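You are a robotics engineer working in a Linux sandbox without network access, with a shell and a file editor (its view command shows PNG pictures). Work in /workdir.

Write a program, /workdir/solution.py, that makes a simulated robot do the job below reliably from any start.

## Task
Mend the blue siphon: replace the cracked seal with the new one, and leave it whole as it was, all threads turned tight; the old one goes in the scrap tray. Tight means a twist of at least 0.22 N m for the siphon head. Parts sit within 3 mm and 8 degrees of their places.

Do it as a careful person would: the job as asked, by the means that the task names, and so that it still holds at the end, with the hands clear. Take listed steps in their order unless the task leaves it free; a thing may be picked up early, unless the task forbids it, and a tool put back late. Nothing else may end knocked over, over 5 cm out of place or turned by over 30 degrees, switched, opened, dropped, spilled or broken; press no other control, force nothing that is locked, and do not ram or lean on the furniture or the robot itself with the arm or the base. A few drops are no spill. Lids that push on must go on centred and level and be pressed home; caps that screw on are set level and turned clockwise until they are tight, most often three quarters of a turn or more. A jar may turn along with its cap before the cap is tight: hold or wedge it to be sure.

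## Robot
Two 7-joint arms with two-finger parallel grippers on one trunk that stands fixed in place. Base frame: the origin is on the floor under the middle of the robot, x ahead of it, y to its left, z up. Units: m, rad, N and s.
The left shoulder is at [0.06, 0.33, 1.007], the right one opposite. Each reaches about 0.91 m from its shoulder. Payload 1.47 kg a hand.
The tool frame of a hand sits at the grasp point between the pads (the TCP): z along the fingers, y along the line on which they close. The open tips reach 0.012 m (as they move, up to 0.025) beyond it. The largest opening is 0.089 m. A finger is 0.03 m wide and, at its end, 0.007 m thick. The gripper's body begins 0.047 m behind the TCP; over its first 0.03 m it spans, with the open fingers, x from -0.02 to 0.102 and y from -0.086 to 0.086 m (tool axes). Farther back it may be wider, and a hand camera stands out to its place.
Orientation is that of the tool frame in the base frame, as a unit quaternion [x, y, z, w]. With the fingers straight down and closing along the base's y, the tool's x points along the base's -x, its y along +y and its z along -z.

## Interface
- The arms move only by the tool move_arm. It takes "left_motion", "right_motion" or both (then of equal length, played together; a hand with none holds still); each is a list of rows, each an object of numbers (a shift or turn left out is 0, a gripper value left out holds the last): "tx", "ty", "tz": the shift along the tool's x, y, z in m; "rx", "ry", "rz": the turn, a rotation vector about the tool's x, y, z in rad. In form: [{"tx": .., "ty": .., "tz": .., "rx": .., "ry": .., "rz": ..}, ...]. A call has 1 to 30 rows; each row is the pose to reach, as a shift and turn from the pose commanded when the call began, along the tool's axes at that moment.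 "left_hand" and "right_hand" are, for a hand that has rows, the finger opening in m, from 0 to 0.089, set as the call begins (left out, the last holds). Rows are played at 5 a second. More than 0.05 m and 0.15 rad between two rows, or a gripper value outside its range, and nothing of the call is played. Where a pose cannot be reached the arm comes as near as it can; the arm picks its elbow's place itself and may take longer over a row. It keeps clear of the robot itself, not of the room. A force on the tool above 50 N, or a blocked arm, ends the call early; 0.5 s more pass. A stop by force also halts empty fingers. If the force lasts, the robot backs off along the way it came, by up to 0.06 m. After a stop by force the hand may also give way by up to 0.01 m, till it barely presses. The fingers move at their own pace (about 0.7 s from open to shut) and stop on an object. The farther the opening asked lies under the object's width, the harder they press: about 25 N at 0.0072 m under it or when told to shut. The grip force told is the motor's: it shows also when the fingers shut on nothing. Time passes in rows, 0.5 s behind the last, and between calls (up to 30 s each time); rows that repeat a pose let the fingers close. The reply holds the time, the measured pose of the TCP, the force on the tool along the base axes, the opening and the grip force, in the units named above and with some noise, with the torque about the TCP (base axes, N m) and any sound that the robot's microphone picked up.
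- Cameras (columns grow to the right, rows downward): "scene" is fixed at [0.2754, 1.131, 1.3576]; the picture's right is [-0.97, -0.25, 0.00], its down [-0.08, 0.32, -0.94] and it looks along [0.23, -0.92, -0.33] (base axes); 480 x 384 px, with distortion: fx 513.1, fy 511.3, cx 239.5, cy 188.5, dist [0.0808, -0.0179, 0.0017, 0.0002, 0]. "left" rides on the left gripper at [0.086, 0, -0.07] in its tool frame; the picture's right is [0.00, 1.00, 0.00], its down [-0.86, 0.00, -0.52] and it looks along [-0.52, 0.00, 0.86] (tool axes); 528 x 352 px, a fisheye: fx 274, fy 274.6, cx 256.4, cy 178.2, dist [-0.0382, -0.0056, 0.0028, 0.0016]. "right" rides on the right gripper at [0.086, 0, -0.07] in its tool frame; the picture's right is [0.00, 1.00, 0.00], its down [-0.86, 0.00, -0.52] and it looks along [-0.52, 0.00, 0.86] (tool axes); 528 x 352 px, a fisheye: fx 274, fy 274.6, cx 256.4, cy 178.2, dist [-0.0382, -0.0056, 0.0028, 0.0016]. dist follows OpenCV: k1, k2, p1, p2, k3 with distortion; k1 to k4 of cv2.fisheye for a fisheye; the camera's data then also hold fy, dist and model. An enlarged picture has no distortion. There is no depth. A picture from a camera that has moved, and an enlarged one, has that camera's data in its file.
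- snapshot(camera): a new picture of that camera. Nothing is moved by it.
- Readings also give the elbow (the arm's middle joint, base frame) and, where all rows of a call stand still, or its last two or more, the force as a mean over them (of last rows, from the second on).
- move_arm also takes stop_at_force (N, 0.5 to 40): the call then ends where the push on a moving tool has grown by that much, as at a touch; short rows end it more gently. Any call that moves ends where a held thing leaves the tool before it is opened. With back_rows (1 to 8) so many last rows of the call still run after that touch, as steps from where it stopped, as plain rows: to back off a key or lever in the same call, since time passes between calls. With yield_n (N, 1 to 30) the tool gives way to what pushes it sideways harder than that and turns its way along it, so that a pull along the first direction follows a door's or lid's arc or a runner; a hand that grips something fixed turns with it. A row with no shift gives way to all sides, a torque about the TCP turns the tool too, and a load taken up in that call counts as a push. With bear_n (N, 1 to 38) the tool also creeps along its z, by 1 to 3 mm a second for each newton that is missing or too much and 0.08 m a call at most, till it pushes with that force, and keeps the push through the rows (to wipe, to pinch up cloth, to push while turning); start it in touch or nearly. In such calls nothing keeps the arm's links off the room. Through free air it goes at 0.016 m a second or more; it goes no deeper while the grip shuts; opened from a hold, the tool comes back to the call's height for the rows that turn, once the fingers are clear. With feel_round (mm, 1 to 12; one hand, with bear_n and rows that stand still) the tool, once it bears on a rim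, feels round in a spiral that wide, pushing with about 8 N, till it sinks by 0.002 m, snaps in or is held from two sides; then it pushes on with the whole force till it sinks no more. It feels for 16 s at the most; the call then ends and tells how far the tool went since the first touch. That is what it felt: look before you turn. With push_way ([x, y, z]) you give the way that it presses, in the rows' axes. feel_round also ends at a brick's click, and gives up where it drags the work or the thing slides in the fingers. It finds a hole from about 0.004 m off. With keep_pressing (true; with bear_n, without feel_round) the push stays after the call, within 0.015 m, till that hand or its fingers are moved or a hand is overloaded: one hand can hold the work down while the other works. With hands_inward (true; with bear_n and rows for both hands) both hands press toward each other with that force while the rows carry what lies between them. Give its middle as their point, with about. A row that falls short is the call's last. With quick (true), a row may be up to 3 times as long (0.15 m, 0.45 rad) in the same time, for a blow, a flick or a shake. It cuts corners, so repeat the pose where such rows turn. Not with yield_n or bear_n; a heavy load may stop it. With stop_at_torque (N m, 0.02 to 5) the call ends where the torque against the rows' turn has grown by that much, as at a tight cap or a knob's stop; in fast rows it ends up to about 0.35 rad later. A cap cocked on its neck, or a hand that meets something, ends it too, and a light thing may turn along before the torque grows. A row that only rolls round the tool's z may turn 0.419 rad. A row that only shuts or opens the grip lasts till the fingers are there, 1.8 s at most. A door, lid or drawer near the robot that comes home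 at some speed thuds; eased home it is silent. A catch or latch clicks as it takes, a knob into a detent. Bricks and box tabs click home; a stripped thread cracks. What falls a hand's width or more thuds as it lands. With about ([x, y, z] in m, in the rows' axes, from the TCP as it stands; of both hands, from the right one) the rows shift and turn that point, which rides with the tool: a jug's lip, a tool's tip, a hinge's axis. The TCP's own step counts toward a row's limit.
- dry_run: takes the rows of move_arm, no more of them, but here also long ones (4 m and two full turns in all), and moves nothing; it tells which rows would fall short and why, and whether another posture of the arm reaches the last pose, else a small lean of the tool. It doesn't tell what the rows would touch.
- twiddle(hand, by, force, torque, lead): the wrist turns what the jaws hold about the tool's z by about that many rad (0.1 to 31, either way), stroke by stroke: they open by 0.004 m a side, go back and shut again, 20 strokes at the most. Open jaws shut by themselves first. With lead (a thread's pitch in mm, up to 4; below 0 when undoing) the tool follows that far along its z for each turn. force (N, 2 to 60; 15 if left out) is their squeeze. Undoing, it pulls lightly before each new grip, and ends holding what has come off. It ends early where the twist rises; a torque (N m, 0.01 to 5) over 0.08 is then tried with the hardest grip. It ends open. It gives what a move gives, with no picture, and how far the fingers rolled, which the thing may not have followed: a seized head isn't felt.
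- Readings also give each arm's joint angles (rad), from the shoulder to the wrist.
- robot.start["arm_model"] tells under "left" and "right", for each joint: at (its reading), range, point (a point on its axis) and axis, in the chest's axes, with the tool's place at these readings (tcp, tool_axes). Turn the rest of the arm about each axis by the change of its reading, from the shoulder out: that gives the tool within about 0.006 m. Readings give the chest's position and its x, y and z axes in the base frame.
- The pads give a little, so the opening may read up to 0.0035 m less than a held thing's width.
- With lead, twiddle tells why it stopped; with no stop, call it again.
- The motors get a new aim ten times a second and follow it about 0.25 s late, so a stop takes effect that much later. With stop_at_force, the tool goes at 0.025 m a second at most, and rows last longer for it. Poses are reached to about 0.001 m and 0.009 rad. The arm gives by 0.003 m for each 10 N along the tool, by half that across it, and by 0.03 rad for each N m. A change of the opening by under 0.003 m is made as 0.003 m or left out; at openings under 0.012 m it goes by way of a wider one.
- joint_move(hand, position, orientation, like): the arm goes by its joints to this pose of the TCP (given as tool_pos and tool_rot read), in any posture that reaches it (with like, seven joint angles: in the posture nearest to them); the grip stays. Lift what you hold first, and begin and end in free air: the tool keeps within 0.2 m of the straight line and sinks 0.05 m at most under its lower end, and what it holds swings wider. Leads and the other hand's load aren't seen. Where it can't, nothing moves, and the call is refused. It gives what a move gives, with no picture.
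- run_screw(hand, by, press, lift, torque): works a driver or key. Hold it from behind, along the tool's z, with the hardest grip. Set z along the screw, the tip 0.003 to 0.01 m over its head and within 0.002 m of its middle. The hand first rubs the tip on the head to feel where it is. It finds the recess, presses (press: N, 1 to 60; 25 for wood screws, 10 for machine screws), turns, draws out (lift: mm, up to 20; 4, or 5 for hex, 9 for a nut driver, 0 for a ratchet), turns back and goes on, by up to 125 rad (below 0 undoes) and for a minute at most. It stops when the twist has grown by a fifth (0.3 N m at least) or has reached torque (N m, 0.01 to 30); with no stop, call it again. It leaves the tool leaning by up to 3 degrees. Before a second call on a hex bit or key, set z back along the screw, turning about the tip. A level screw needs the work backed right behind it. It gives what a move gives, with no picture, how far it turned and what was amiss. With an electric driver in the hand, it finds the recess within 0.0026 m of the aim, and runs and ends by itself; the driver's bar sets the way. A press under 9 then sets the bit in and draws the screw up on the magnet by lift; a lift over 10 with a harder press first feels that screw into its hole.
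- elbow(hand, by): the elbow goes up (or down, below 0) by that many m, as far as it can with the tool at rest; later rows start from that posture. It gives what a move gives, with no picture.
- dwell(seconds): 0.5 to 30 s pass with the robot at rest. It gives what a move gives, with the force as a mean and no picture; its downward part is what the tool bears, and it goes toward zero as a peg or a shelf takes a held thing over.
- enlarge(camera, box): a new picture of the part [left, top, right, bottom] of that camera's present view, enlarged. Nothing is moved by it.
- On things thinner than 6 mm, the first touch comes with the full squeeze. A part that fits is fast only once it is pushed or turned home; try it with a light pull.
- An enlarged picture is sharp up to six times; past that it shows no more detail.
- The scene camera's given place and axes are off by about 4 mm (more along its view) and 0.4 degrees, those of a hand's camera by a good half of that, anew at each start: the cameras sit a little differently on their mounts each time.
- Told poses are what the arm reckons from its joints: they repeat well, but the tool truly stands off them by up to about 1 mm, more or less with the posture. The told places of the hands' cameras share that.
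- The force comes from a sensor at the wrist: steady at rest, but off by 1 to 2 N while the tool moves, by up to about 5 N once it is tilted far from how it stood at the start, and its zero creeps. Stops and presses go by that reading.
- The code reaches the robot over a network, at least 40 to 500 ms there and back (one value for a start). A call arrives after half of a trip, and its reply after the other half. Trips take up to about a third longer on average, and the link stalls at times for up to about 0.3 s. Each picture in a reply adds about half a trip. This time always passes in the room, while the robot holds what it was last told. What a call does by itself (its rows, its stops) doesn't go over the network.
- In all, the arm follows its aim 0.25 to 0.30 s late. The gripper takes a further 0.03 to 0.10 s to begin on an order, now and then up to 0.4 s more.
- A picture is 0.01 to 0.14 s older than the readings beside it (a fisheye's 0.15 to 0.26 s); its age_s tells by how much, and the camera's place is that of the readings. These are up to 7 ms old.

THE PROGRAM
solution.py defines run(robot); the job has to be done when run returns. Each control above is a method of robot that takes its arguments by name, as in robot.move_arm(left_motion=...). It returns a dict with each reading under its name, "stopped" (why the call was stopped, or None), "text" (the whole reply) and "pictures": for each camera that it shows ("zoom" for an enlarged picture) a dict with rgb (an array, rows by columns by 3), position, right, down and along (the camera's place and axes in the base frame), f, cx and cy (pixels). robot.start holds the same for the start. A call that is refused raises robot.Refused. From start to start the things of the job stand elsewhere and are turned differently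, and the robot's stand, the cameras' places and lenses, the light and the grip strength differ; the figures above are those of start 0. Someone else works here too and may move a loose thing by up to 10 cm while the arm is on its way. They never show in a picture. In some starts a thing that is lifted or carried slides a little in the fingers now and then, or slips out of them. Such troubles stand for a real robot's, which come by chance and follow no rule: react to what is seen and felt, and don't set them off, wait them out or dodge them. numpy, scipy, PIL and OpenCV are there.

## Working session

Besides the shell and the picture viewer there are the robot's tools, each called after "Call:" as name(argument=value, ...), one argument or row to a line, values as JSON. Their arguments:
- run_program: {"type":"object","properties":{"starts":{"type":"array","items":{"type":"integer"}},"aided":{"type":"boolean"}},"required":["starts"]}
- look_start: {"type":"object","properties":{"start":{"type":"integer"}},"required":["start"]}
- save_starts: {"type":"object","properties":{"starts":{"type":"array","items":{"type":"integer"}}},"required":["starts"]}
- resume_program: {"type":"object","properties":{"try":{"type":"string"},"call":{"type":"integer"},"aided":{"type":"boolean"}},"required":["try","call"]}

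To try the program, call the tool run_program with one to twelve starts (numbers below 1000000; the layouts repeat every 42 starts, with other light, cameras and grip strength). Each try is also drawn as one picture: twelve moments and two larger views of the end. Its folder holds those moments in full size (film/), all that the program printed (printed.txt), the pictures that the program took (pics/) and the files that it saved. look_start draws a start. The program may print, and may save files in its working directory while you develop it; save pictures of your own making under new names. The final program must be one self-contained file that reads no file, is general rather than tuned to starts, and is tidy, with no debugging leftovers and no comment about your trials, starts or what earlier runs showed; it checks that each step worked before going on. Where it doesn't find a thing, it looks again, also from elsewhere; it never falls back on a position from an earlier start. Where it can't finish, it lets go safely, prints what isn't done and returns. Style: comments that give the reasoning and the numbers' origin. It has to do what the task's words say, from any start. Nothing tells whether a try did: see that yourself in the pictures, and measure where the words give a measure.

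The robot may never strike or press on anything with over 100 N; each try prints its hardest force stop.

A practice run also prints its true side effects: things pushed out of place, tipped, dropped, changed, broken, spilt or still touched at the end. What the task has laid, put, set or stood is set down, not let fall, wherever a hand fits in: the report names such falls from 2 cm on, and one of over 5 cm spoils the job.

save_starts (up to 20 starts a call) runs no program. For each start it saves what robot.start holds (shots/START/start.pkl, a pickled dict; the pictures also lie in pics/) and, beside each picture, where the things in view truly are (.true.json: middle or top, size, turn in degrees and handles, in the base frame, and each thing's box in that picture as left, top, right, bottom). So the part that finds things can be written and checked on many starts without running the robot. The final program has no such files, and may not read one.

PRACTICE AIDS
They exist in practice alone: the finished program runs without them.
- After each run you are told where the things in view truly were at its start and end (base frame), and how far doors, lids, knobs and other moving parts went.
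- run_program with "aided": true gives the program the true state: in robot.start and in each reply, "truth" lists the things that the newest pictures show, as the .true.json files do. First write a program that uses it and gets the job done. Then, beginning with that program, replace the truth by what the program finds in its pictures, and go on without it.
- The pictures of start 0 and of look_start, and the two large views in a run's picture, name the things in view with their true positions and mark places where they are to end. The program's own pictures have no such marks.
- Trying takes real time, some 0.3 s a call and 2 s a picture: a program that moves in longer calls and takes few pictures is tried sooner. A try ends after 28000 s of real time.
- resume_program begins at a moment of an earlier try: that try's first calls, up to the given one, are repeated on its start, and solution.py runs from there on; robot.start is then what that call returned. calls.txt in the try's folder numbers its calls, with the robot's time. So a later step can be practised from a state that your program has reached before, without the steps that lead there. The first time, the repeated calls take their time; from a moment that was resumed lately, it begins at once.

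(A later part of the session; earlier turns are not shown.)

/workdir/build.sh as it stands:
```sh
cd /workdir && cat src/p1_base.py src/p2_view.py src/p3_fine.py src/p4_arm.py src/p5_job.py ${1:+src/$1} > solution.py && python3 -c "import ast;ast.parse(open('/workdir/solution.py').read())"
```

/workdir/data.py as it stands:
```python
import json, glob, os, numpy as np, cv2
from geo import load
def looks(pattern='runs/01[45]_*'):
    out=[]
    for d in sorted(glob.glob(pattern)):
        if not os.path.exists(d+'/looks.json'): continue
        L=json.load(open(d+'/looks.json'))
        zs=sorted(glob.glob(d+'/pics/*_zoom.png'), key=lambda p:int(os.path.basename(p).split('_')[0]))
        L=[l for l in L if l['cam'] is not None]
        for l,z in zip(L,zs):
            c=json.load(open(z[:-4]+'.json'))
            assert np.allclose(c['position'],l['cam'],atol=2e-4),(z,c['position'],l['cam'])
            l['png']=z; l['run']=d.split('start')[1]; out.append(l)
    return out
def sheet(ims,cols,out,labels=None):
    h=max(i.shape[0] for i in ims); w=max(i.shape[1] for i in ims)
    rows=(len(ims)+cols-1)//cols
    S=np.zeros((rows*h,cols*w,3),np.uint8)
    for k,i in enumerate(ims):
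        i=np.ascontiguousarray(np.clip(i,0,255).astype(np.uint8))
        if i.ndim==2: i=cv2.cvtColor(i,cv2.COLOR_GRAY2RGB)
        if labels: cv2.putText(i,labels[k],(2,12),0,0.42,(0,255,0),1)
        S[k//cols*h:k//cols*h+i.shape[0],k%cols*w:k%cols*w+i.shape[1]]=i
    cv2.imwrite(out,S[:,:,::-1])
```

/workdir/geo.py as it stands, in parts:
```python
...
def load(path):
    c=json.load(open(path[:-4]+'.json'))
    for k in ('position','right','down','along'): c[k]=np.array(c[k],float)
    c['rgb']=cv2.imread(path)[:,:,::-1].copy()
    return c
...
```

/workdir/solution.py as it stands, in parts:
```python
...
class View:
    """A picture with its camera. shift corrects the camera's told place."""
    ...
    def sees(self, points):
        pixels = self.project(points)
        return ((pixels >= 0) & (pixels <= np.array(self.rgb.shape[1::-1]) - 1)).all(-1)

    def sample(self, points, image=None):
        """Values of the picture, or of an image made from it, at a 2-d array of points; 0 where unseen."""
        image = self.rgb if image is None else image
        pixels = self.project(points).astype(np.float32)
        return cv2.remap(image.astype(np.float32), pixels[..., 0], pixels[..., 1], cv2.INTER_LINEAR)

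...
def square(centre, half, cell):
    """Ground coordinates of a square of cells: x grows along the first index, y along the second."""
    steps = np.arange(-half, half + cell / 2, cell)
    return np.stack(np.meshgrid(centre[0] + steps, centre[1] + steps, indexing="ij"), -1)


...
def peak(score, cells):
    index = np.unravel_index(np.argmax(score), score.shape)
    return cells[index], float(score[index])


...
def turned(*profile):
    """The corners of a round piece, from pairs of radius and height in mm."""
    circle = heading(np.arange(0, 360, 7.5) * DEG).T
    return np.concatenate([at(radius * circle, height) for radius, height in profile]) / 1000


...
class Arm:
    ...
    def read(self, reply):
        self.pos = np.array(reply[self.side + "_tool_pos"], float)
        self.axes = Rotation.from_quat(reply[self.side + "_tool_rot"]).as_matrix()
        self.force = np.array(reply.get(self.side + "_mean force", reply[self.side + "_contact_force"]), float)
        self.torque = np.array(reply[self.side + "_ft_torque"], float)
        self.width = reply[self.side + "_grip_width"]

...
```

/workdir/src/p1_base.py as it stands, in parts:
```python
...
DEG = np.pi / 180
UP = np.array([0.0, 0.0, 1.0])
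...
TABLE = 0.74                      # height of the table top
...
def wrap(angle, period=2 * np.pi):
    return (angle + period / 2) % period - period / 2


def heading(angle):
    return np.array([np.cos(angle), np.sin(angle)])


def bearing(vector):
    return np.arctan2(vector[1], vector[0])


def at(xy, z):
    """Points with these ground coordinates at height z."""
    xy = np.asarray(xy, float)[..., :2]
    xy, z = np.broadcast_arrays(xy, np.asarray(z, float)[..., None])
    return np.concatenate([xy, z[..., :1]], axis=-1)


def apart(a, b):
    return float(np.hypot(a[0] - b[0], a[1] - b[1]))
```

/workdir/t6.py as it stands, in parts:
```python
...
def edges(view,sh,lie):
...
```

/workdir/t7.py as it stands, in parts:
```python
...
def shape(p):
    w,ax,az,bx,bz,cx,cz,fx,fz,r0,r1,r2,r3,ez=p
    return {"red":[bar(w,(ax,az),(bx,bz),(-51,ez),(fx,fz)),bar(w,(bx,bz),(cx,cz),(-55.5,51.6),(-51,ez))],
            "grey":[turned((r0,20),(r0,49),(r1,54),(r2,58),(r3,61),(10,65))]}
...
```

View /workdir/my/m.png

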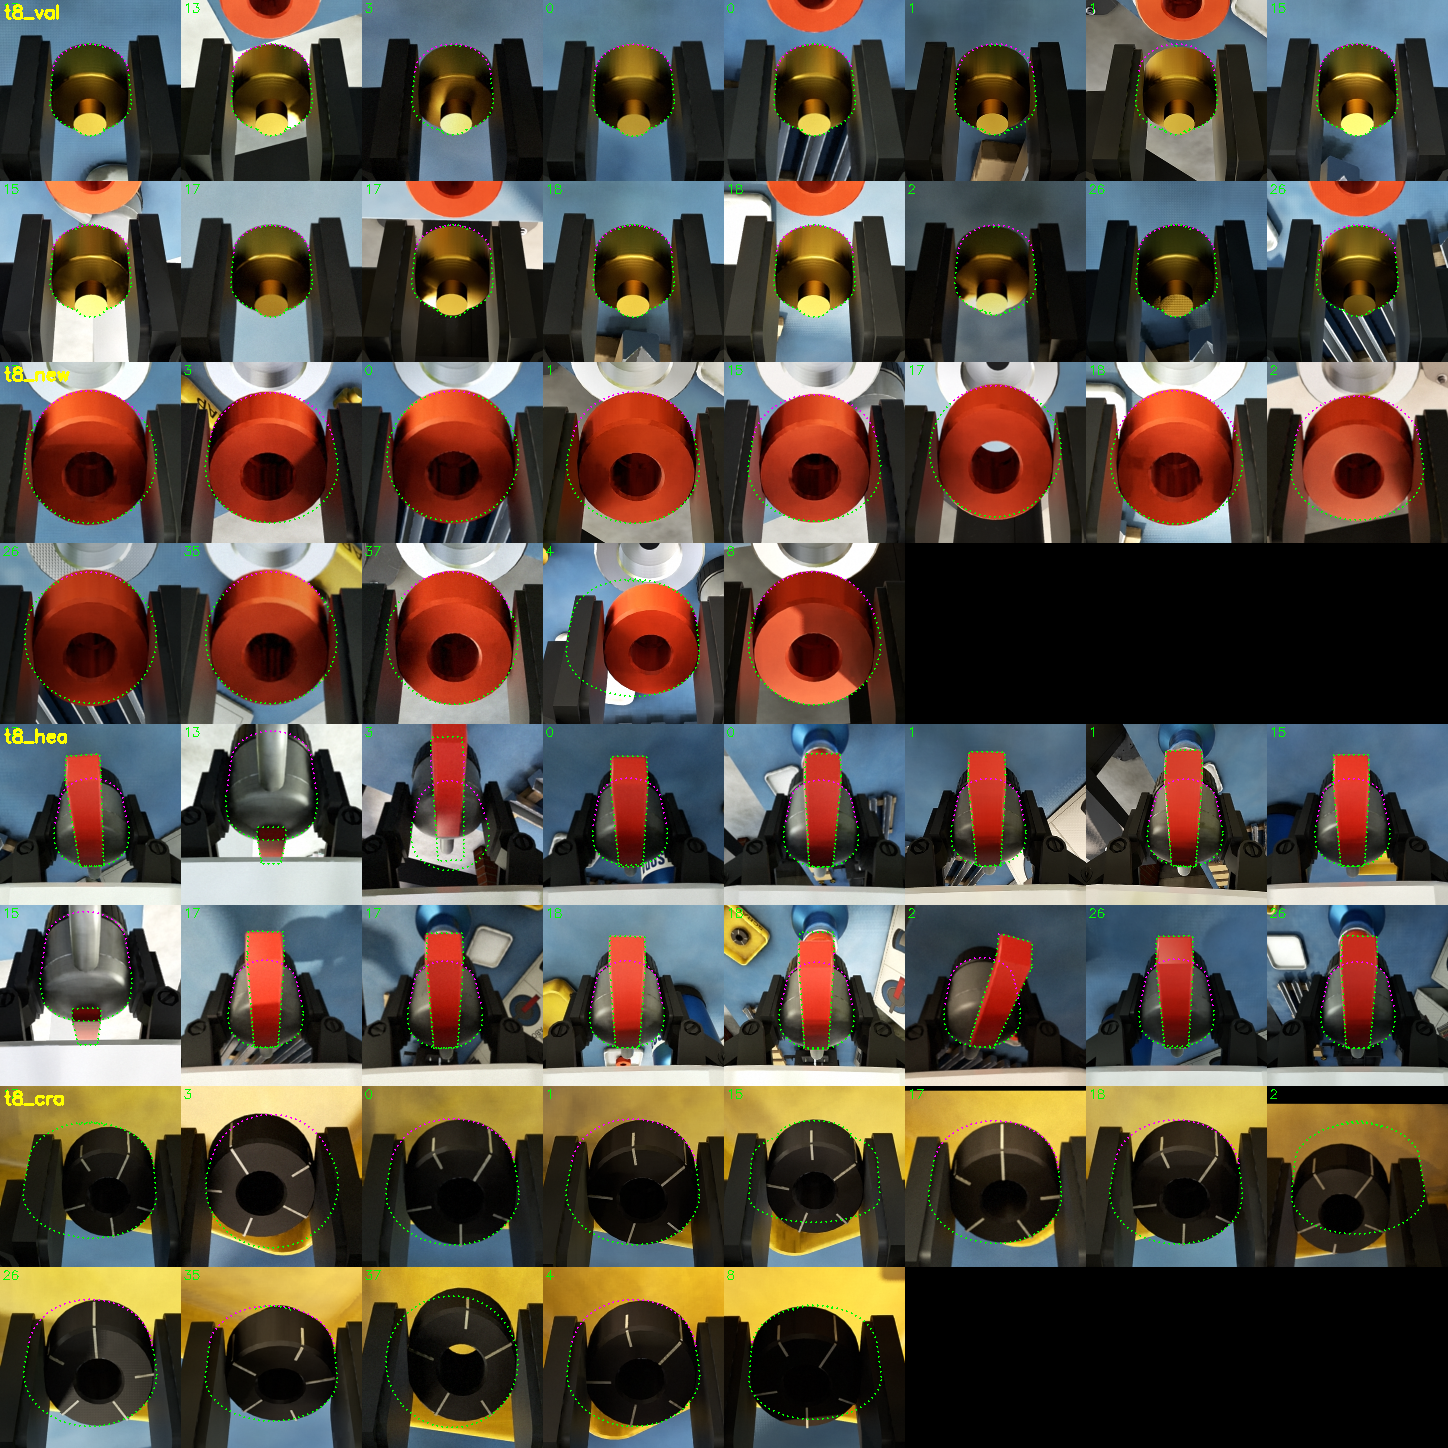

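```bash
cd /workdir
cat > src/p3_fine.py <<'EOF'
# ---------------------------------------------------------------------------------------------------------
# Measuring things from close by: a model's outline is laid onto the edges in the picture.
# ---------------------------------------------------------------------------------------------------------
# A tone is the least of some weighted sums of log red, log green, log blue and 1. Logarithms make it the same
# in sun and shade; the weights make the step from the surroundings to the thing about 1 or more.
TONES = {"red": [(2, -2, 0, 0)], "yellow": [(0, 2, -2, 0), (-3, 3, 0, 2.4)], "grey": [(3, 0, -3, 0)],
         "dark": [(0, -2, 0, 0), (0, 0, -2, 0)], "bright": [(2, 0, 0, 0)]}

# The ways a fit may move its model: each row is a shift and a turn, in the base frame.
SLIDE, RISE, LEAN, SPIN = np.split(np.eye(6), [2, 3, 5])


class Patch:
    """The tones that a view shows around a point, laid on the level plane through that point."""

    def __init__(self, view, tones, centre, half, cell):
        self.eye, self.level, self.cell = view.position, centre[2], cell
        grid = square(centre, half, cell).transpose(1, 0, 2)
        self.corner = grid[0, 0]
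        blur = max(0.5 * cell * view.picture["f"] / np.linalg.norm(centre - self.eye), 0.8)
        # 4 % of full brightness is added so that the grain in dark places doesn't count.
        logs = cv2.GaussianBlur(np.log(view.rgb.astype(np.float32) / 255 + 0.04), (0, 0), blur)
        logs = np.where(view.sees(at(grid, self.level))[..., None], view.sample(at(grid, self.level), logs), np.nan)
        self.images = {tone: np.min([logs @ np.float32(form[:3]) + form[3] for form in TONES[tone]], axis=0)
                       for tone in tones}

    def flat(self, points):
        rays = points - self.eye
        return (self.eye[:2] + rays[..., :2] / rays[..., 2:] * (self.level - self.eye[2]) - self.corner) / self.cell

    def outline(self, pieces, lie, spacing):
        """Points on the pieces' common outline, their outward directions in the patch, and their weights.

        Lower edges weigh less: seen at a glancing angle, the wall above them mirrors what lies around it.
        """
        solids = [placed(piece, lie) for piece in pieces]
        flats = [self.flat(solid).astype(np.float32) for solid in solids]
        hulls = [cv2.convexHull(flat, returnPoints=False)[:, 0] for flat in flats]
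        found = []
        for solid, flat, hull in zip(solids, flats, hulls):
            ring = np.r_[hull, hull[0]]
            sides = np.diff(flat[ring], axis=0)
            marks = np.r_[0, np.cumsum(np.linalg.norm(sides, axis=1))]
            along = np.arange(spacing / 2 / self.cell, marks[-1], spacing / self.cell)
            side = sides[np.searchsorted(marks, along) - 1]
            normals = side[:, ::-1] * [1, -1] / np.linalg.norm(side, axis=1, keepdims=True)
            points = np.stack([np.interp(along, marks, values) for values in solid[ring].T], axis=1)
            weights = np.where(points[:, 2] > solid[:, 2].mean() - 0.005, 1.0, 0.25)
            free = [all(cv2.pointPolygonTest(f[h], tuple(pixel), False) < 0 for f, h in zip(flats, hulls))
                    for pixel in self.flat(points) + normals * 0.0005 / self.cell]
            found.append((points[free], normals[free], weights[free]))
        return map(np.concatenate, zip(*found))


def match(view, shape, lies, reach):
    """Shift each lie over level ground, by up to reach, to where most of its outline is on edges.

    Returns pairs of that share and the lie, the best first.
    """
    cell, band = 0.001, 2           # the tone is compared 2 mm inside and outside the outline
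    centre, size = extent(shape, lies[0])
    patch = Patch(view, shape, centre, reach + 3 * size + 0.01, cell)
    count = round(reach / cell)
    shifts = square((0, 0), count * cell, cell).transpose(1, 0, 2)
    results = []
    for lie in lies:
        score, total = np.zeros(shifts.shape[:2], np.float32), 0.0
        for tone, pieces in shape.items():
            points, normals, weights = patch.outline(pieces, lie, 0.002)
            pairs = patch.flat(points)[:, None] + np.array([[-band], [band]]) * normals[:, None]
            for pair, weight in zip(np.rint(pairs).astype(int), weights):
                inner, outer = (patch.images[tone][v - count:v + count + 1, u - count:u + count + 1] for u, v in pair)
                score += weight * np.fmin(np.fmax(inner - outer, 0), 1)
            total += weights.sum()
        shift, best = peak(cv2.GaussianBlur(score / total, (0, 0), 1.0), shifts)
        # What lies above the patch's plane is nearer to the camera, so it moves by less.
        shift = shift * (patch.eye[2] - points[:, 2].mean()) / (patch.eye[2] - patch.level)
        results.append((best, Lie(lie.foot + at(shift, 0.0), lie.axes)))
    return sorted(results, key=lambda result: -result[0])


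def settle(views, shape, lie, *freedoms):
    """Draw the outline onto the nearest edges.

    Returns the share of the outline that ends within 0.4 mm of an edge, and the lie.
    """
    cell, freedoms = 0.0002, np.concatenate(freedoms)
    centre, size = extent(shape, lie)
    patches = [Patch(view, shape, centre, 1.3 * size + 0.012, cell) for view in views]
    for reach in (0.003, 0.002, 0.001, 0.001):
        pivot = extent(shape, lie)[0]
        offsets = np.arange(-round(reach / cell) - 1, round(reach / cell) + 2)
        found = []
        for patch in patches:
            for tone, pieces in shape.items():
                points, normals, weights = patch.outline(pieces, lie, 0.0006)
                pixels = patch.flat(points)
                probes = (pixels[:, None] + offsets[:, None] * normals[:, None]).astype(np.float32)
                profile = cv2.remap(patch.images[tone], probes[..., 0], probes[..., 1], cv2.INTER_LINEAR)
                fall = np.fmax(profile[:, :-2] - profile[:, 2:], 0)
                fall *= np.abs(np.arange(fall.shape[1]) - fall.argmax(axis=1)[:, None]) <= 2
                steps = fall.sum(axis=1) / 2
                misses = cell * (fall @ offsets[1:-1]) / (2 * steps + 1e-9)
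                speeds = freedoms[:, None, :3] + np.cross(freedoms[:, None, 3:], points - pivot)
                slopes = ((patch.flat(points + 1e-5 * speeds) - pixels) * normals).sum(axis=-1).T * cell / 1e-5
                found.append((slopes, misses, np.minimum(steps, 1), weights))
        slopes, misses, steps, weights = map(np.concatenate, zip(*found))
        amounts = np.zeros(len(freedoms))
        for spread in np.geomspace(reach, 0.0002, 8):        # edges of other things count less and less
            trust = np.sqrt(weights * steps / (1 + ((misses - slopes @ amounts) / spread)**2))
            amounts = np.linalg.lstsq(slopes * trust[:, None], misses * trust, rcond=1e-4)[0]
        shift, turn = np.split(amounts @ freedoms, 2)
        if np.linalg.norm(shift) > 0.015 or np.linalg.norm(turn) > 0.5:      # there is no such thing here
            return 0.0, lie
        turn = Rotation.from_rotvec(turn).as_matrix()
        lie = Lie(pivot + turn @ (lie.foot - pivot) + shift, turn @ lie.axes)
    return np.average((np.abs(misses - slopes @ amounts) < 0.0004) & (steps > 0.25), weights=weights), lie


EOF
python3 - <<'EOF'
import re
s=open('/workdir/src/p1_base.py').read()
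s+='''def turned(*profile):
    """The corners of a round piece, from pairs of radius and height in mm."""
    circle = heading(np.arange(0, 360, 7.5) * DEG).T
    return np.concatenate([at(radius * circle, height) for radius, height in profile]) / 1000


def bar(width, *profile):
    """The corners of a flat piece, from its side view in mm."""
    return np.array([(x, side * width / 2, z) for x, z in profile for side in (-1, 1)]) / 1000


SEAL_PIECES = [turned((10.5, 0), (10.5, 7)), turned((16.8, 7), (16.8, 17.5))]
SHAPES = {
    "head": {"red": [bar(13.6, (1.7, 70.4), (-51.3, 63.9), (-51, 59.5), (3.5, 65.3)),
                     bar(13.6, (-51.3, 63.9), (-56.8, 53.9), (-55.5, 51.6), (-51, 59.5))],
             "grey": [turned((24.3, 20), (24.3, 49), (23.4, 54), (22.3, 58), (19.5, 61), (10, 65))]},
    "valve": {"yellow": [turned((6, 0), (6, 6)), turned((10.5, 6), (10.5, 17.7)), turned((4, 18), (4, 25))]},
    "valve face": {"yellow": [turned((10.35, 17), (10.35, 17.8))]},
    "new seal": {"red": SEAL_PIECES},
    "cracked seal": {"dark": SEAL_PIECES},
    "neck": {"bright": [turned((19.55, 14.5), (19.55, 15))]},
}
Lie = namedtuple("Lie", "foot axes")        # how a part lies: the place of its foot and its axes


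def standing(xy, z, yaw=0.0):
    return Lie(at(xy, z), Rotation.from_rotvec(yaw * UP).as_matrix())


def placed(points, lie):
    return lie.foot + points @ lie.axes.T


def corners(shape):
    return np.concatenate([piece for pieces in shape.values() for piece in pieces])


def extent(shape, lie):
    """The middle of a shape as it lies, and its radius about that."""
    points = placed(corners(shape), lie)
    middle = (points.min(axis=0) + points.max(axis=0)) / 2
    return middle, np.linalg.norm(points - middle, axis=1).max()


def lying(shape, xy, z, yaw, lean):
    axes = Rotation.from_euler("yz", [lean, yaw]).as_matrix()
    points = corners(shape) @ axes.T
    return Lie(at(xy[:2] - points.mean(axis=0)[:2], z - points[:, 2].min()), axes)


'''
open('/workdir/src/p1_base.py','w').write(s)
EOF
sh build.sh; cat > t3.py <<'EOF'
from data import *
from solution import *
import sys,time
np.set_printoptions(precision=2,suppress=True,linewidth=200)
H={'valve':0.0125,'new seal':0.009,'cracked seal':0.009,'head':0.035,'neck':-0.074}
def draw(view,shape,lie,half,size=180):
    mid,_=extent(shape,lie); cell=2*half/size
    p=Patch(view,shape,mid,half,cell)
    im=view.sample(at(square(mid,half,cell).transpose(1,0,2),mid[2])).astype(np.uint8).copy()
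    for pieces in shape.values():
        pts,n,w=p.outline(pieces,lie,cell*5)
        for (u,v),k in zip(p.flat(pts),w): cv2.circle(im,(int(round(u*16)),int(round(v*16))),8,(0,255,0) if k>.5 else (255,0,255),-1,cv2.LINE_8,4)
    return im[::-1]
if __name__=='__main__':
  L=looks()
  rng=np.random.default_rng(0)
  for kind in sys.argv[1].split(','):
   for tag in sys.argv[2].split(','):
    res=[];ims=[];lab=[];t0=time.time()
    for l in L:
        if l['kind']!=kind or l['tag']!=tag or l['truth'].get('tilt',0)>3: continue
        t=np.array(l['truth']['centre']); view=View(load(l['png'])); foot=t[2]-H[kind]
        if apart(t,l['guess'])>0.026: continue
        sh=SHAPES['valve face' if (kind,tag)==('valve','top') else kind]
        g=np.array(l['guess'])+rng.uniform(-.008,.008,2)
        lies=[standing(g,foot,y) for y in (np.arange(0,360,10)*DEG if kind=='head' else [0])]
        s,lie=match(view,sh,lies,0.035 if kind=='head' else 0.025)[0]
        c0=lie.foot[:2].copy()
        q,lie=settle([view],sh,lie,SLIDE,RISE,*[SPIN]*(kind=='head'))
        e=lie.foot[:2]-t[:2]; dy=wrap(bearing(lie.axes[:,0])-l['truth']['yaw']*DEG)/DEG if kind=='head' else 0
        res.append([s,apart(c0,lie.foot)*1000,q,np.hypot(*e)*1000,dy,(lie.foot[2]-foot)*1000])
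        ims.append(draw(view,sh,lie,0.05 if kind=='head' else 0.026)); lab.append(f"{l['run']}/{l['call']} {s:.2f} {q:.2f}")
    res=np.array(res); print(kind,tag,len(res),'%.2fs'%((time.time()-t0)/len(res)),'[score coarse-fine q err dyaw dz]'); print(' min',res.min(0),'\n med',np.median(res,0),'\n max',res.max(0))
    o=np.argsort(res[:,2])[:8]
    sheet([ims[i] for i in o],8,f'my/t3_{kind[:3]}_{tag}.png',[lab[i] for i in o])
EOF
python3 t3.py "valve,new seal,cracked seal,neck,head" top;  python3 t3.py "valve,new seal,cracked seal,head" hover
cat > t9.py <<'EOF'
from t3 import *
L=[l for l in looks() if l['truth'].get('tilt',0)>3 and l['tag']=='top']
ims=[]
for l in L:
    t=l['truth']; v=View(load(l['png'])); sh=SHAPES[l['kind']]; print(l['run'],l['call'],l['kind'],t['centre'],t['yaw'],t['tilt'])
    if l['kind']=='valve':
        t0=time.time()
        r=match(v,sh,[lying(sh,np.array(l['guess']),TABLE,y*DEG,le*DEG) for le in (0,53,90,133) for y in (range(0,360,15) if le else [0])],.03)
        print(time.time()-t0)
        for s,lie in r[:5]:
            q,l2=settle([v],sh,lie,SLIDE,SPIN); a=l2.axes[:,2]
            print('  %.2f %.2f lean %.0f yaw %.0f'%(s,q,np.arccos(a[2])/DEG,bearing(a)/DEG),extent(sh,l2)[0]*1000); ims.append(draw(v,sh,l2,.022))
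        s,lie=match(v,SHAPES['valve face'],[standing(l['guess'],TABLE)],.03)[0]; print('  face',s,settle([v],SHAPES['valve face'],lie,SLIDE,RISE)[0])
    else:
        s,lie=match(v,sh,[standing(l['guess'],.912,y*DEG) for y in range(0,360,10)],.035)[0]; q,l2=settle([v],sh,lie,SLIDE,RISE,SPIN); print('  ',s,q,l2.foot,l['flask']['centre']); ims.append(draw(v,sh,l2,.06))
sheet(ims,8,'my/m.png')
EOF
python3 t9.py
```

```text
valve top 39 0.06s [score coarse-fine q err dyaw dz]
 min [ 0.76  0.08  0.76  0.28  0.   -4.47] 
 med [0.94 0.52 0.95 2.27 0.   0.53] 
 max [0.97 1.54 1.   5.13 0.   7.83]
new seal top 25 0.10s [score coarse-fine q err dyaw dz]
 min [ 0.93  0.11  0.8   0.89  0.   -6.16] 
 med [0.97 0.61 1.   2.21 0.   0.39] 
 max [0.98 1.9  1.   4.74 0.   2.77]
cracked seal top 14 0.09s [score coarse-fine q err dyaw dz]
 min [ 0.43  0.2   0.19  0.75  0.   -5.56] 
 med [0.79 0.56 0.9  2.04 0.   0.28] 
 max [ 0.89  1.2   0.97 11.49  0.    2.02]
neck top 13 0.10s [score coarse-fine q err dyaw dz]
 min [ 0.72  0.54  0.49  1.08  0.   -6.05] 
 med [0.94 0.83 0.85 2.9  0.   1.05] 
 max [0.97 1.8  0.95 3.99 0.   5.3 ]
head top 101 0.41s [score coarse-fine q err dyaw dz]
 min [ 0.57  0.05  0.47  0.13 -1.65 -5.52] 
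 med [0.78 1.14 0.73 2.24 0.04 0.7 ] 
 max [0.91 4.28 0.89 6.55 1.39 3.28]
valve hover 25 0.09s [score coarse-fine q err dyaw dz]
 min [ 0.69  0.09  0.71  0.73  0.   -6.94] 
 med [ 0.94  1.18  0.92  3.02  0.   -0.78] 
 max [0.97 5.36 1.   4.65 0.   2.56]
new seal hover 13 0.10s [score coarse-fine q err dyaw dz]
 min [ 0.95  0.4   0.95  1.05  0.   -4.19] 
 med [ 0.97  1.22  1.    2.41  0.   -0.2 ] 
 max [0.97 2.78 1.   3.45 0.   2.01]
cracked seal hover 13 0.10s [score coarse-fine q err dyaw dz]
 min [ 0.61  0.37  0.74  1.19  0.   -4.49] 
 med [ 0.88  0.75  0.88  2.43  0.   -0.64] 
 max [0.95 3.17 0.97 4.22 0.   1.49]
head hover 10 0.44s [score coarse-fine q err dyaw dz]
 min [ 0.73  0.68  0.59  0.86 -0.92 -6.08] 
 med [ 0.82  2.28  0.68  2.98 -0.1  -0.33] 
 max [0.91 9.7  0.8  4.85 0.61 2.68]
3 170 valve [0.558, 0.147, 0.75] -67.0 91
0.18400955200195312
  0.85 0.79 lean 90 yaw 22 [558.23 148.1  750.5 ]
  0.83 0.33 lean 53 yaw 13 [558.18 147.74 751.91]
  0.82 0.28 lean 53 yaw 13 [558.18 147.72 751.91]
  0.80 0.38 lean 133 yaw -175 [557.81 147.24 752.18]
  0.80 0.30 lean 133 yaw 40 [558.1  147.44 752.18]
  face 0.828270112494329 0.45794392523364486
3 172 valve [0.558, 0.147, 0.75] -67.0 91
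0.1913602352142334
  0.85 0.29 lean 53 yaw 13 [557.31 147.82 751.91]
  0.85 0.80 lean 90 yaw 22 [558.22 148.37 750.5 ]
  0.82 0.39 lean 53 yaw -157 [558.92 148.53 751.91]
  0.82 0.32 lean 53 yaw 12 [557.22 147.7  751.91]
  0.81 0.32 lean 53 yaw -5 [557.36 147.83 751.91]
  face 0.8332148911892232 0.5046728971962616
3 181 valve [0.558, 0.146, 0.75] -67.0 91
0.18430781364440918
  0.85 0.75 lean 90 yaw 22 [557.35 148.21 750.5 ]
  0.84 0.27 lean 53 yaw 13 [556.47 147.64 751.91]
  0.83 0.27 lean 53 yaw 12 [556.51 147.56 751.91]
  0.83 0.39 lean 53 yaw -158 [558.02 148.36 751.91]
  0.81 0.32 lean 133 yaw -169 [556.75 147.63 752.18]
  face 0.8327197255230258 0.49056603773584906
3 190 valve [0.558, 0.147, 0.75] -67.0 91
0.1761929988861084
  0.85 0.78 lean 90 yaw 22 [558.07 148.28 750.5 ]
  0.85 0.30 lean 53 yaw 13 [557.23 147.65 751.91]
  0.82 0.41 lean 53 yaw -157 [558.74 148.4  751.91]
  0.82 0.30 lean 133 yaw -170 [557.48 147.66 752.18]
  0.82 0.26 lean 53 yaw 12 [557.21 147.57 751.91]
  face 0.8317267045312858 0.5
3 199 valve [0.558, 0.147, 0.75] -67.0 91
0.1788802146911621
  0.84 0.78 lean 90 yaw 22 [558.7  148.01 750.5 ]
  0.83 0.25 lean 53 yaw 14 [557.97 147.49 751.91]
  0.81 0.40 lean 53 yaw -158 [559.36 148.19 751.91]
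  0.81 0.31 lean 133 yaw -168 [558.11 147.44 752.18]
  0.81 0.29 lean 53 yaw 12 [557.88 147.4  751.91]
  face 0.8271629815702588 0.5094339622641509
37 218 head [0.613, -0.104, 0.949] -78.0 32
   0.41919697450804 0.18960802187784867 [ 0.61 -0.11  0.91] [0.606, -0.123, 0.829]
37 220 head [0.613, -0.104, 0.949] -78.0 32
   0.4516926223004899 0.12790697674418605 [ 0.61 -0.11  0.92] [0.606, -0.123, 0.829]
37 224 head [0.613, -0.104, 0.949] -78.0 32
   0.46057365810070855 0.13658536585365855 [ 0.61 -0.11  0.91] [0.606, -0.123, 0.829]
37 229 head [0.624, -0.104, 0.949] -78.0 33
   0.4807998034807554 0.20447427293064876 [ 0.63 -0.09  0.92] [0.614, -0.122, 0.83]
37 244 head [0.632, -0.115, 0.949] -171.0 31
   0.552079904743898 0.32320586694604503 [ 0.63 -0.11  0.91] [0.613, -0.121, 0.829]
37 246 head [0.632, -0.115, 0.949] -171.0 31
   0.5295868734753472 0.2843287391526289 [ 0.63 -0.11  0.91] [0.613, -0.121, 0.829]
4 214 head [0.518, 0.14, 0.945] -102.0 19
   0.5880864514856066 0.4943181818181818 [0.52 0.14 0.91] [0.514, 0.129, 0.829]
4 218 head [0.518, 0.14, 0.945] -102.0 19
   0.6128665877352304 0.5239074550128535 [0.52 0.14 0.91] [0.514, 0.129, 0.829]
```

View /workdir/my/m.png

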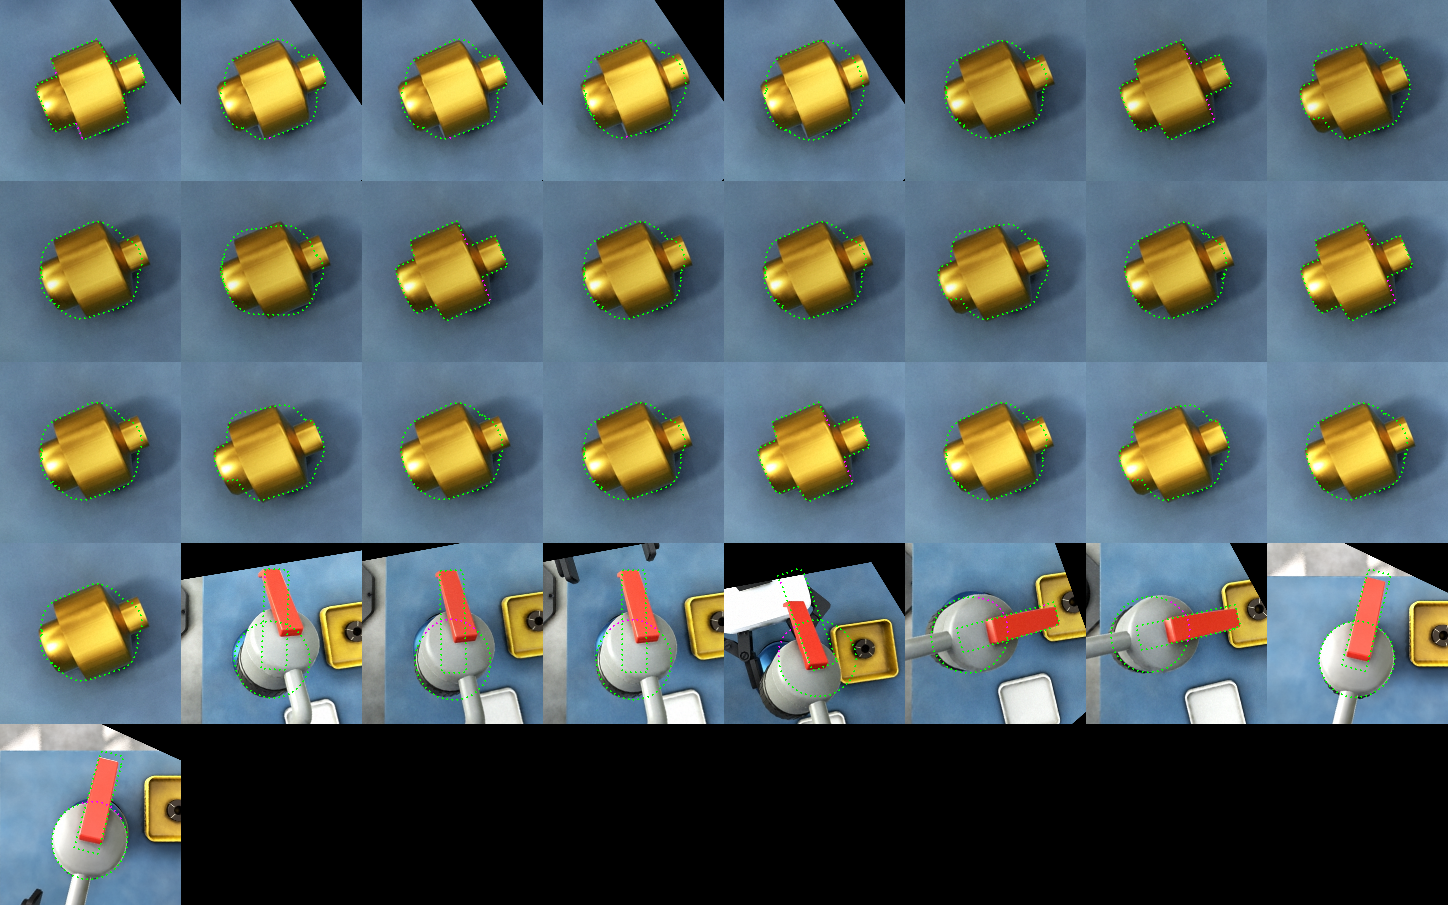

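```bash
cd /workdir && head -8 runs/015_start2/printed.txt | cut -c1-200; sed -n 17,75p runs/015_start2/moves.txt | cut -c1-175 | awk '{print $1,$3,$4,$5,$6,$7,$9,$12,$13,$14,$15,$16,$17,$18,$19}' | column -t | cut -c1-150 | grep -v " n1 " | head -50
```

```text
6 l head top yaw 190 tilt 0 [0.501, 0.187, 0.938] y -52.0 t 0 off [ 1. -1.]  fl -52.0
9 l head top yaw 10 tilt 0 [0.501, 0.187, 0.938] y -52.0 t 0 off [ 1. -1.]  fl -52.0
13 l head top yaw 10 tilt 0 [0.501, 0.187, 0.938] y -52.0 t 0 off [0. 0.]  fl -52.0
18 l head top yaw 10 tilt 0 [0.501, 0.187, 0.938] y -52.0 t 0 off [0. 0.]  fl -52.0
81 l head gripped yaw 330 tilt 0 [0.501, 0.187, 0.951] y -44.0 t 0 off [0. 0.]  intool [-0.   0.   7.5] w 0.048 fl -54.0
86 l head carried yaw 306 tilt 0 [0.472, 0.048, 0.827] y -69.0 t 1 off [-0. -0.]  intool [ 0.1 -0.2  9.5] w 0.0484 fl -54.0
   put head on table stopped True short by 3.2 xy err [-0. -0.] [-0.14 -0.25  0.23]
93 l head left yaw 306 tilt 0 [0.472, 0.048, 0.775] y -69.0 t 0 off [-0. -0.]  fl -54.0bash: column: command not found
```

```bash
cd /workdir && for s in 2 0; do python3 - $s <<'EOF'
import re,sys
for l in open(f'runs/015_start{sys.argv[1]}/moves.txt'):
    n=int(l.split()[0])
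    if 18<n<83:
        m=re.search(r'^(\d+) t\S+ (\w) n(\d+) (\[.*?\]) yaw (\S+) tilt \S+ F(\[.*?\]) T(\[.*?\]) w(\S+) (\S+)',l)
        if float(m[8])<.06: print(*m.groups())
EOF
done | cut -c1-130
```

```text
23 l 4 [0.5011, 0.1869, 0.9454] 127.9 [-1.2, -1.3, 2.2] [0.12, -0.09, 0.02] 0.0488 21.7
24 l 13 [0.5013, 0.187, 0.9466] -131.0 [-0.7, 1.0, 0.4] [0.1, 0.08, 0.0] 0.048 20.9
25 l 13 [0.5011, 0.187, 0.9475] -30.1 [-0.8, 1.3, 0.4] [0.04, 0.04, -0.01] 0.048 20.3
33 l 4 [0.5014, 0.187, 0.9469] 150.0 [-0.1, -0.9, 1.8] [0.02, -0.08, -0.02] 0.048 20.1
34 l 12 [0.5013, 0.1874, 0.9478] -116.0 [0.0, -0.4, 0.6] [0.09, -0.02, -0.02] 0.048 19.4
35 l 11 [0.5013, 0.1871, 0.9488] -30.0 [-1.2, 1.2, 0.4] [0.15, 0.09, -0.02] 0.048 19.6
43 l 4 [0.5011, 0.187, 0.9485] 150.1 [0.3, -1.0, 0.5] [0.11, 0.01, 0.01] 0.048 19.9
44 l 12 [0.5013, 0.1865, 0.9494] -116.0 [0.0, -0.7, 0.2] [0.06, -0.02, -0.03] 0.048 19.6
45 l 11 [0.5017, 0.1868, 0.9502] -29.9 [0.2, -0.5, 0.2] [0.05, -0.02, -0.02] 0.048 19.8
53 l 4 [0.5012, 0.1869, 0.9504] 150.1 [0.3, 0.0, 0.2] [0.08, -0.07, 0.0] 0.048 19.8
54 l 12 [0.5011, 0.1866, 0.9511] -116.0 [0.9, -0.7, 0.3] [0.24, 0.17, 0.01] 0.048 19.5
55 l 11 [0.5013, 0.1868, 0.9517] -30.1 [2.2, -1.8, -0.6] [0.0, -0.05, -0.03] 0.048 19.3
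63 l 4 [0.5006, 0.187, 0.9517] 150.1 [-0.5, -0.3, 0.5] [-0.02, 0.02, -0.04] 0.048 19.3
64 l 12 [0.5013, 0.1863, 0.9525] -115.9 [-2.1, -2.4, 0.1] [0.11, 0.02, -0.05] 0.048 19.5
65 l 11 [0.5019, 0.1862, 0.9532] -30.0 [1.2, -0.5, 0.0] [0.03, 0.04, -0.04] 0.048 19.3
73 l 4 [0.5007, 0.1869, 0.9531] 150.1 [-1.1, -0.9, 2.0] [-0.03, -0.04, -0.03] 0.048 19.7
74 l 12 [0.5012, 0.1865, 0.9541] -116.2 [-2.9, -1.9, 2.5] [-0.04, 0.01, -0.05] 0.048 19.3
75 l 11 [0.5018, 0.1868, 0.9547] -29.9 [-0.3, -0.2, 2.1] [-0.08, -0.05, -0.04] 0.048 19.5
76 l 6 [0.501, 0.187, 0.9585] -30.1 [0.1, -0.1, -1.2] [0.02, 0.02, 0.0] 0.048 19.3
82 l 10 [0.5009, 0.187, 1.0042] -30.1 [0.0, -0.4, -1.1] [0.05, 0.0, -0.01] 0.0484 19.7
23 l 4 [0.6121, 0.0153, 0.9461] 82.1 [0.0, -0.2, 2.6] [0.04, -0.02, 0.0] 0.0486 25.0
24 l 15 [0.6126, 0.0159, 0.9471] -159.6 [1.9, 2.1, 2.8] [-0.05, 0.06, -0.05] 0.0486 25.5
25 l 15 [0.6115, 0.0157, 0.9481] -41.7 [-1.0, 2.7, 4.2] [0.07, 0.0, -0.02] 0.0486 25.0
33 l 4 [0.6129, 0.0151, 0.9479] 138.3 [1.2, 1.3, 2.5] [-0.05, 0.01, -0.05] 0.0486 24.4
34 l 12 [0.6124, 0.0163, 0.9487] -127.6 [1.7, 2.0, 2.9] [0.01, -0.05, -0.05] 0.0486 25.1
35 l 11 [0.6116, 0.0158, 0.9496] -41.5 [-0.5, 2.4, 2.8] [-0.05, 0.02, -0.03] 0.0486 25.0
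43 l 4 [0.6125, 0.0156, 0.9495] 138.3 [0.7, 1.3, 2.6] [0.0, -0.09, -0.02] 0.0486 25.1
44 l 12 [0.6127, 0.016, 0.9504] -127.8 [-0.2, 1.8, 3.5] [0.08, 0.02, -0.06] 0.0486 24.9
45 l 11 [0.6117, 0.0157, 0.9513] -41.6 [-0.2, 2.8, 2.7] [-0.05, -0.08, -0.06] 0.0486 24.9
53 l 4 [0.6123, 0.0153, 0.9511] 138.2 [1.0, 1.1, 1.9] [-0.04, -0.05, 0.03] 0.0486 24.9
54 l 12 [0.6125, 0.0161, 0.9519] -127.5 [1.6, 2.1, 3.3] [0.02, 0.04, -0.03] 0.0486 24.4
55 l 11 [0.6121, 0.0158, 0.953] -41.5 [0.1, 2.5, 3.5] [0.0, 0.06, -0.05] 0.0486 24.5
63 l 4 [0.6127, 0.0156, 0.9526] 138.3 [1.9, 1.9, 2.5] [-0.03, -0.09, -0.01] 0.0486 24.6
64 l 12 [0.6123, 0.0155, 0.9536] -127.8 [1.8, 1.7, 2.7] [0.11, -0.03, -0.04] 0.0486 25.4
65 l 11 [0.6121, 0.0156, 0.9544] -41.6 [2.4, 0.9, 2.1] [0.04, -0.07, -0.05] 0.0486 25.4
73 l 4 [0.6123, 0.0155, 0.9541] 138.3 [1.7, 2.1, 2.7] [-0.01, -0.02, -0.05] 0.0486 24.8
74 l 11 [0.6122, 0.0156, 0.9549] -136.5 [2.2, 2.2, 3.2] [0.24, 0.13, -0.05] 0.0486 24.9
75 l 10 [0.6122, 0.0152, 0.9552] -58.8 [-0.5, 2.0, 3.1] [0.13, -0.11, -0.02] 0.0486 24.5
76 l 6 [0.6123, 0.0149, 0.9591] -58.8 [0.5, 1.3, -1.6] [0.0, -0.05, -0.01] 0.0486 25.3
82 l 10 [0.6117, 0.015, 1.0049] -58.8 [0.0, 0.3, -0.6] [-0.04, -0.01, -0.01] 0.0486 25.5
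```

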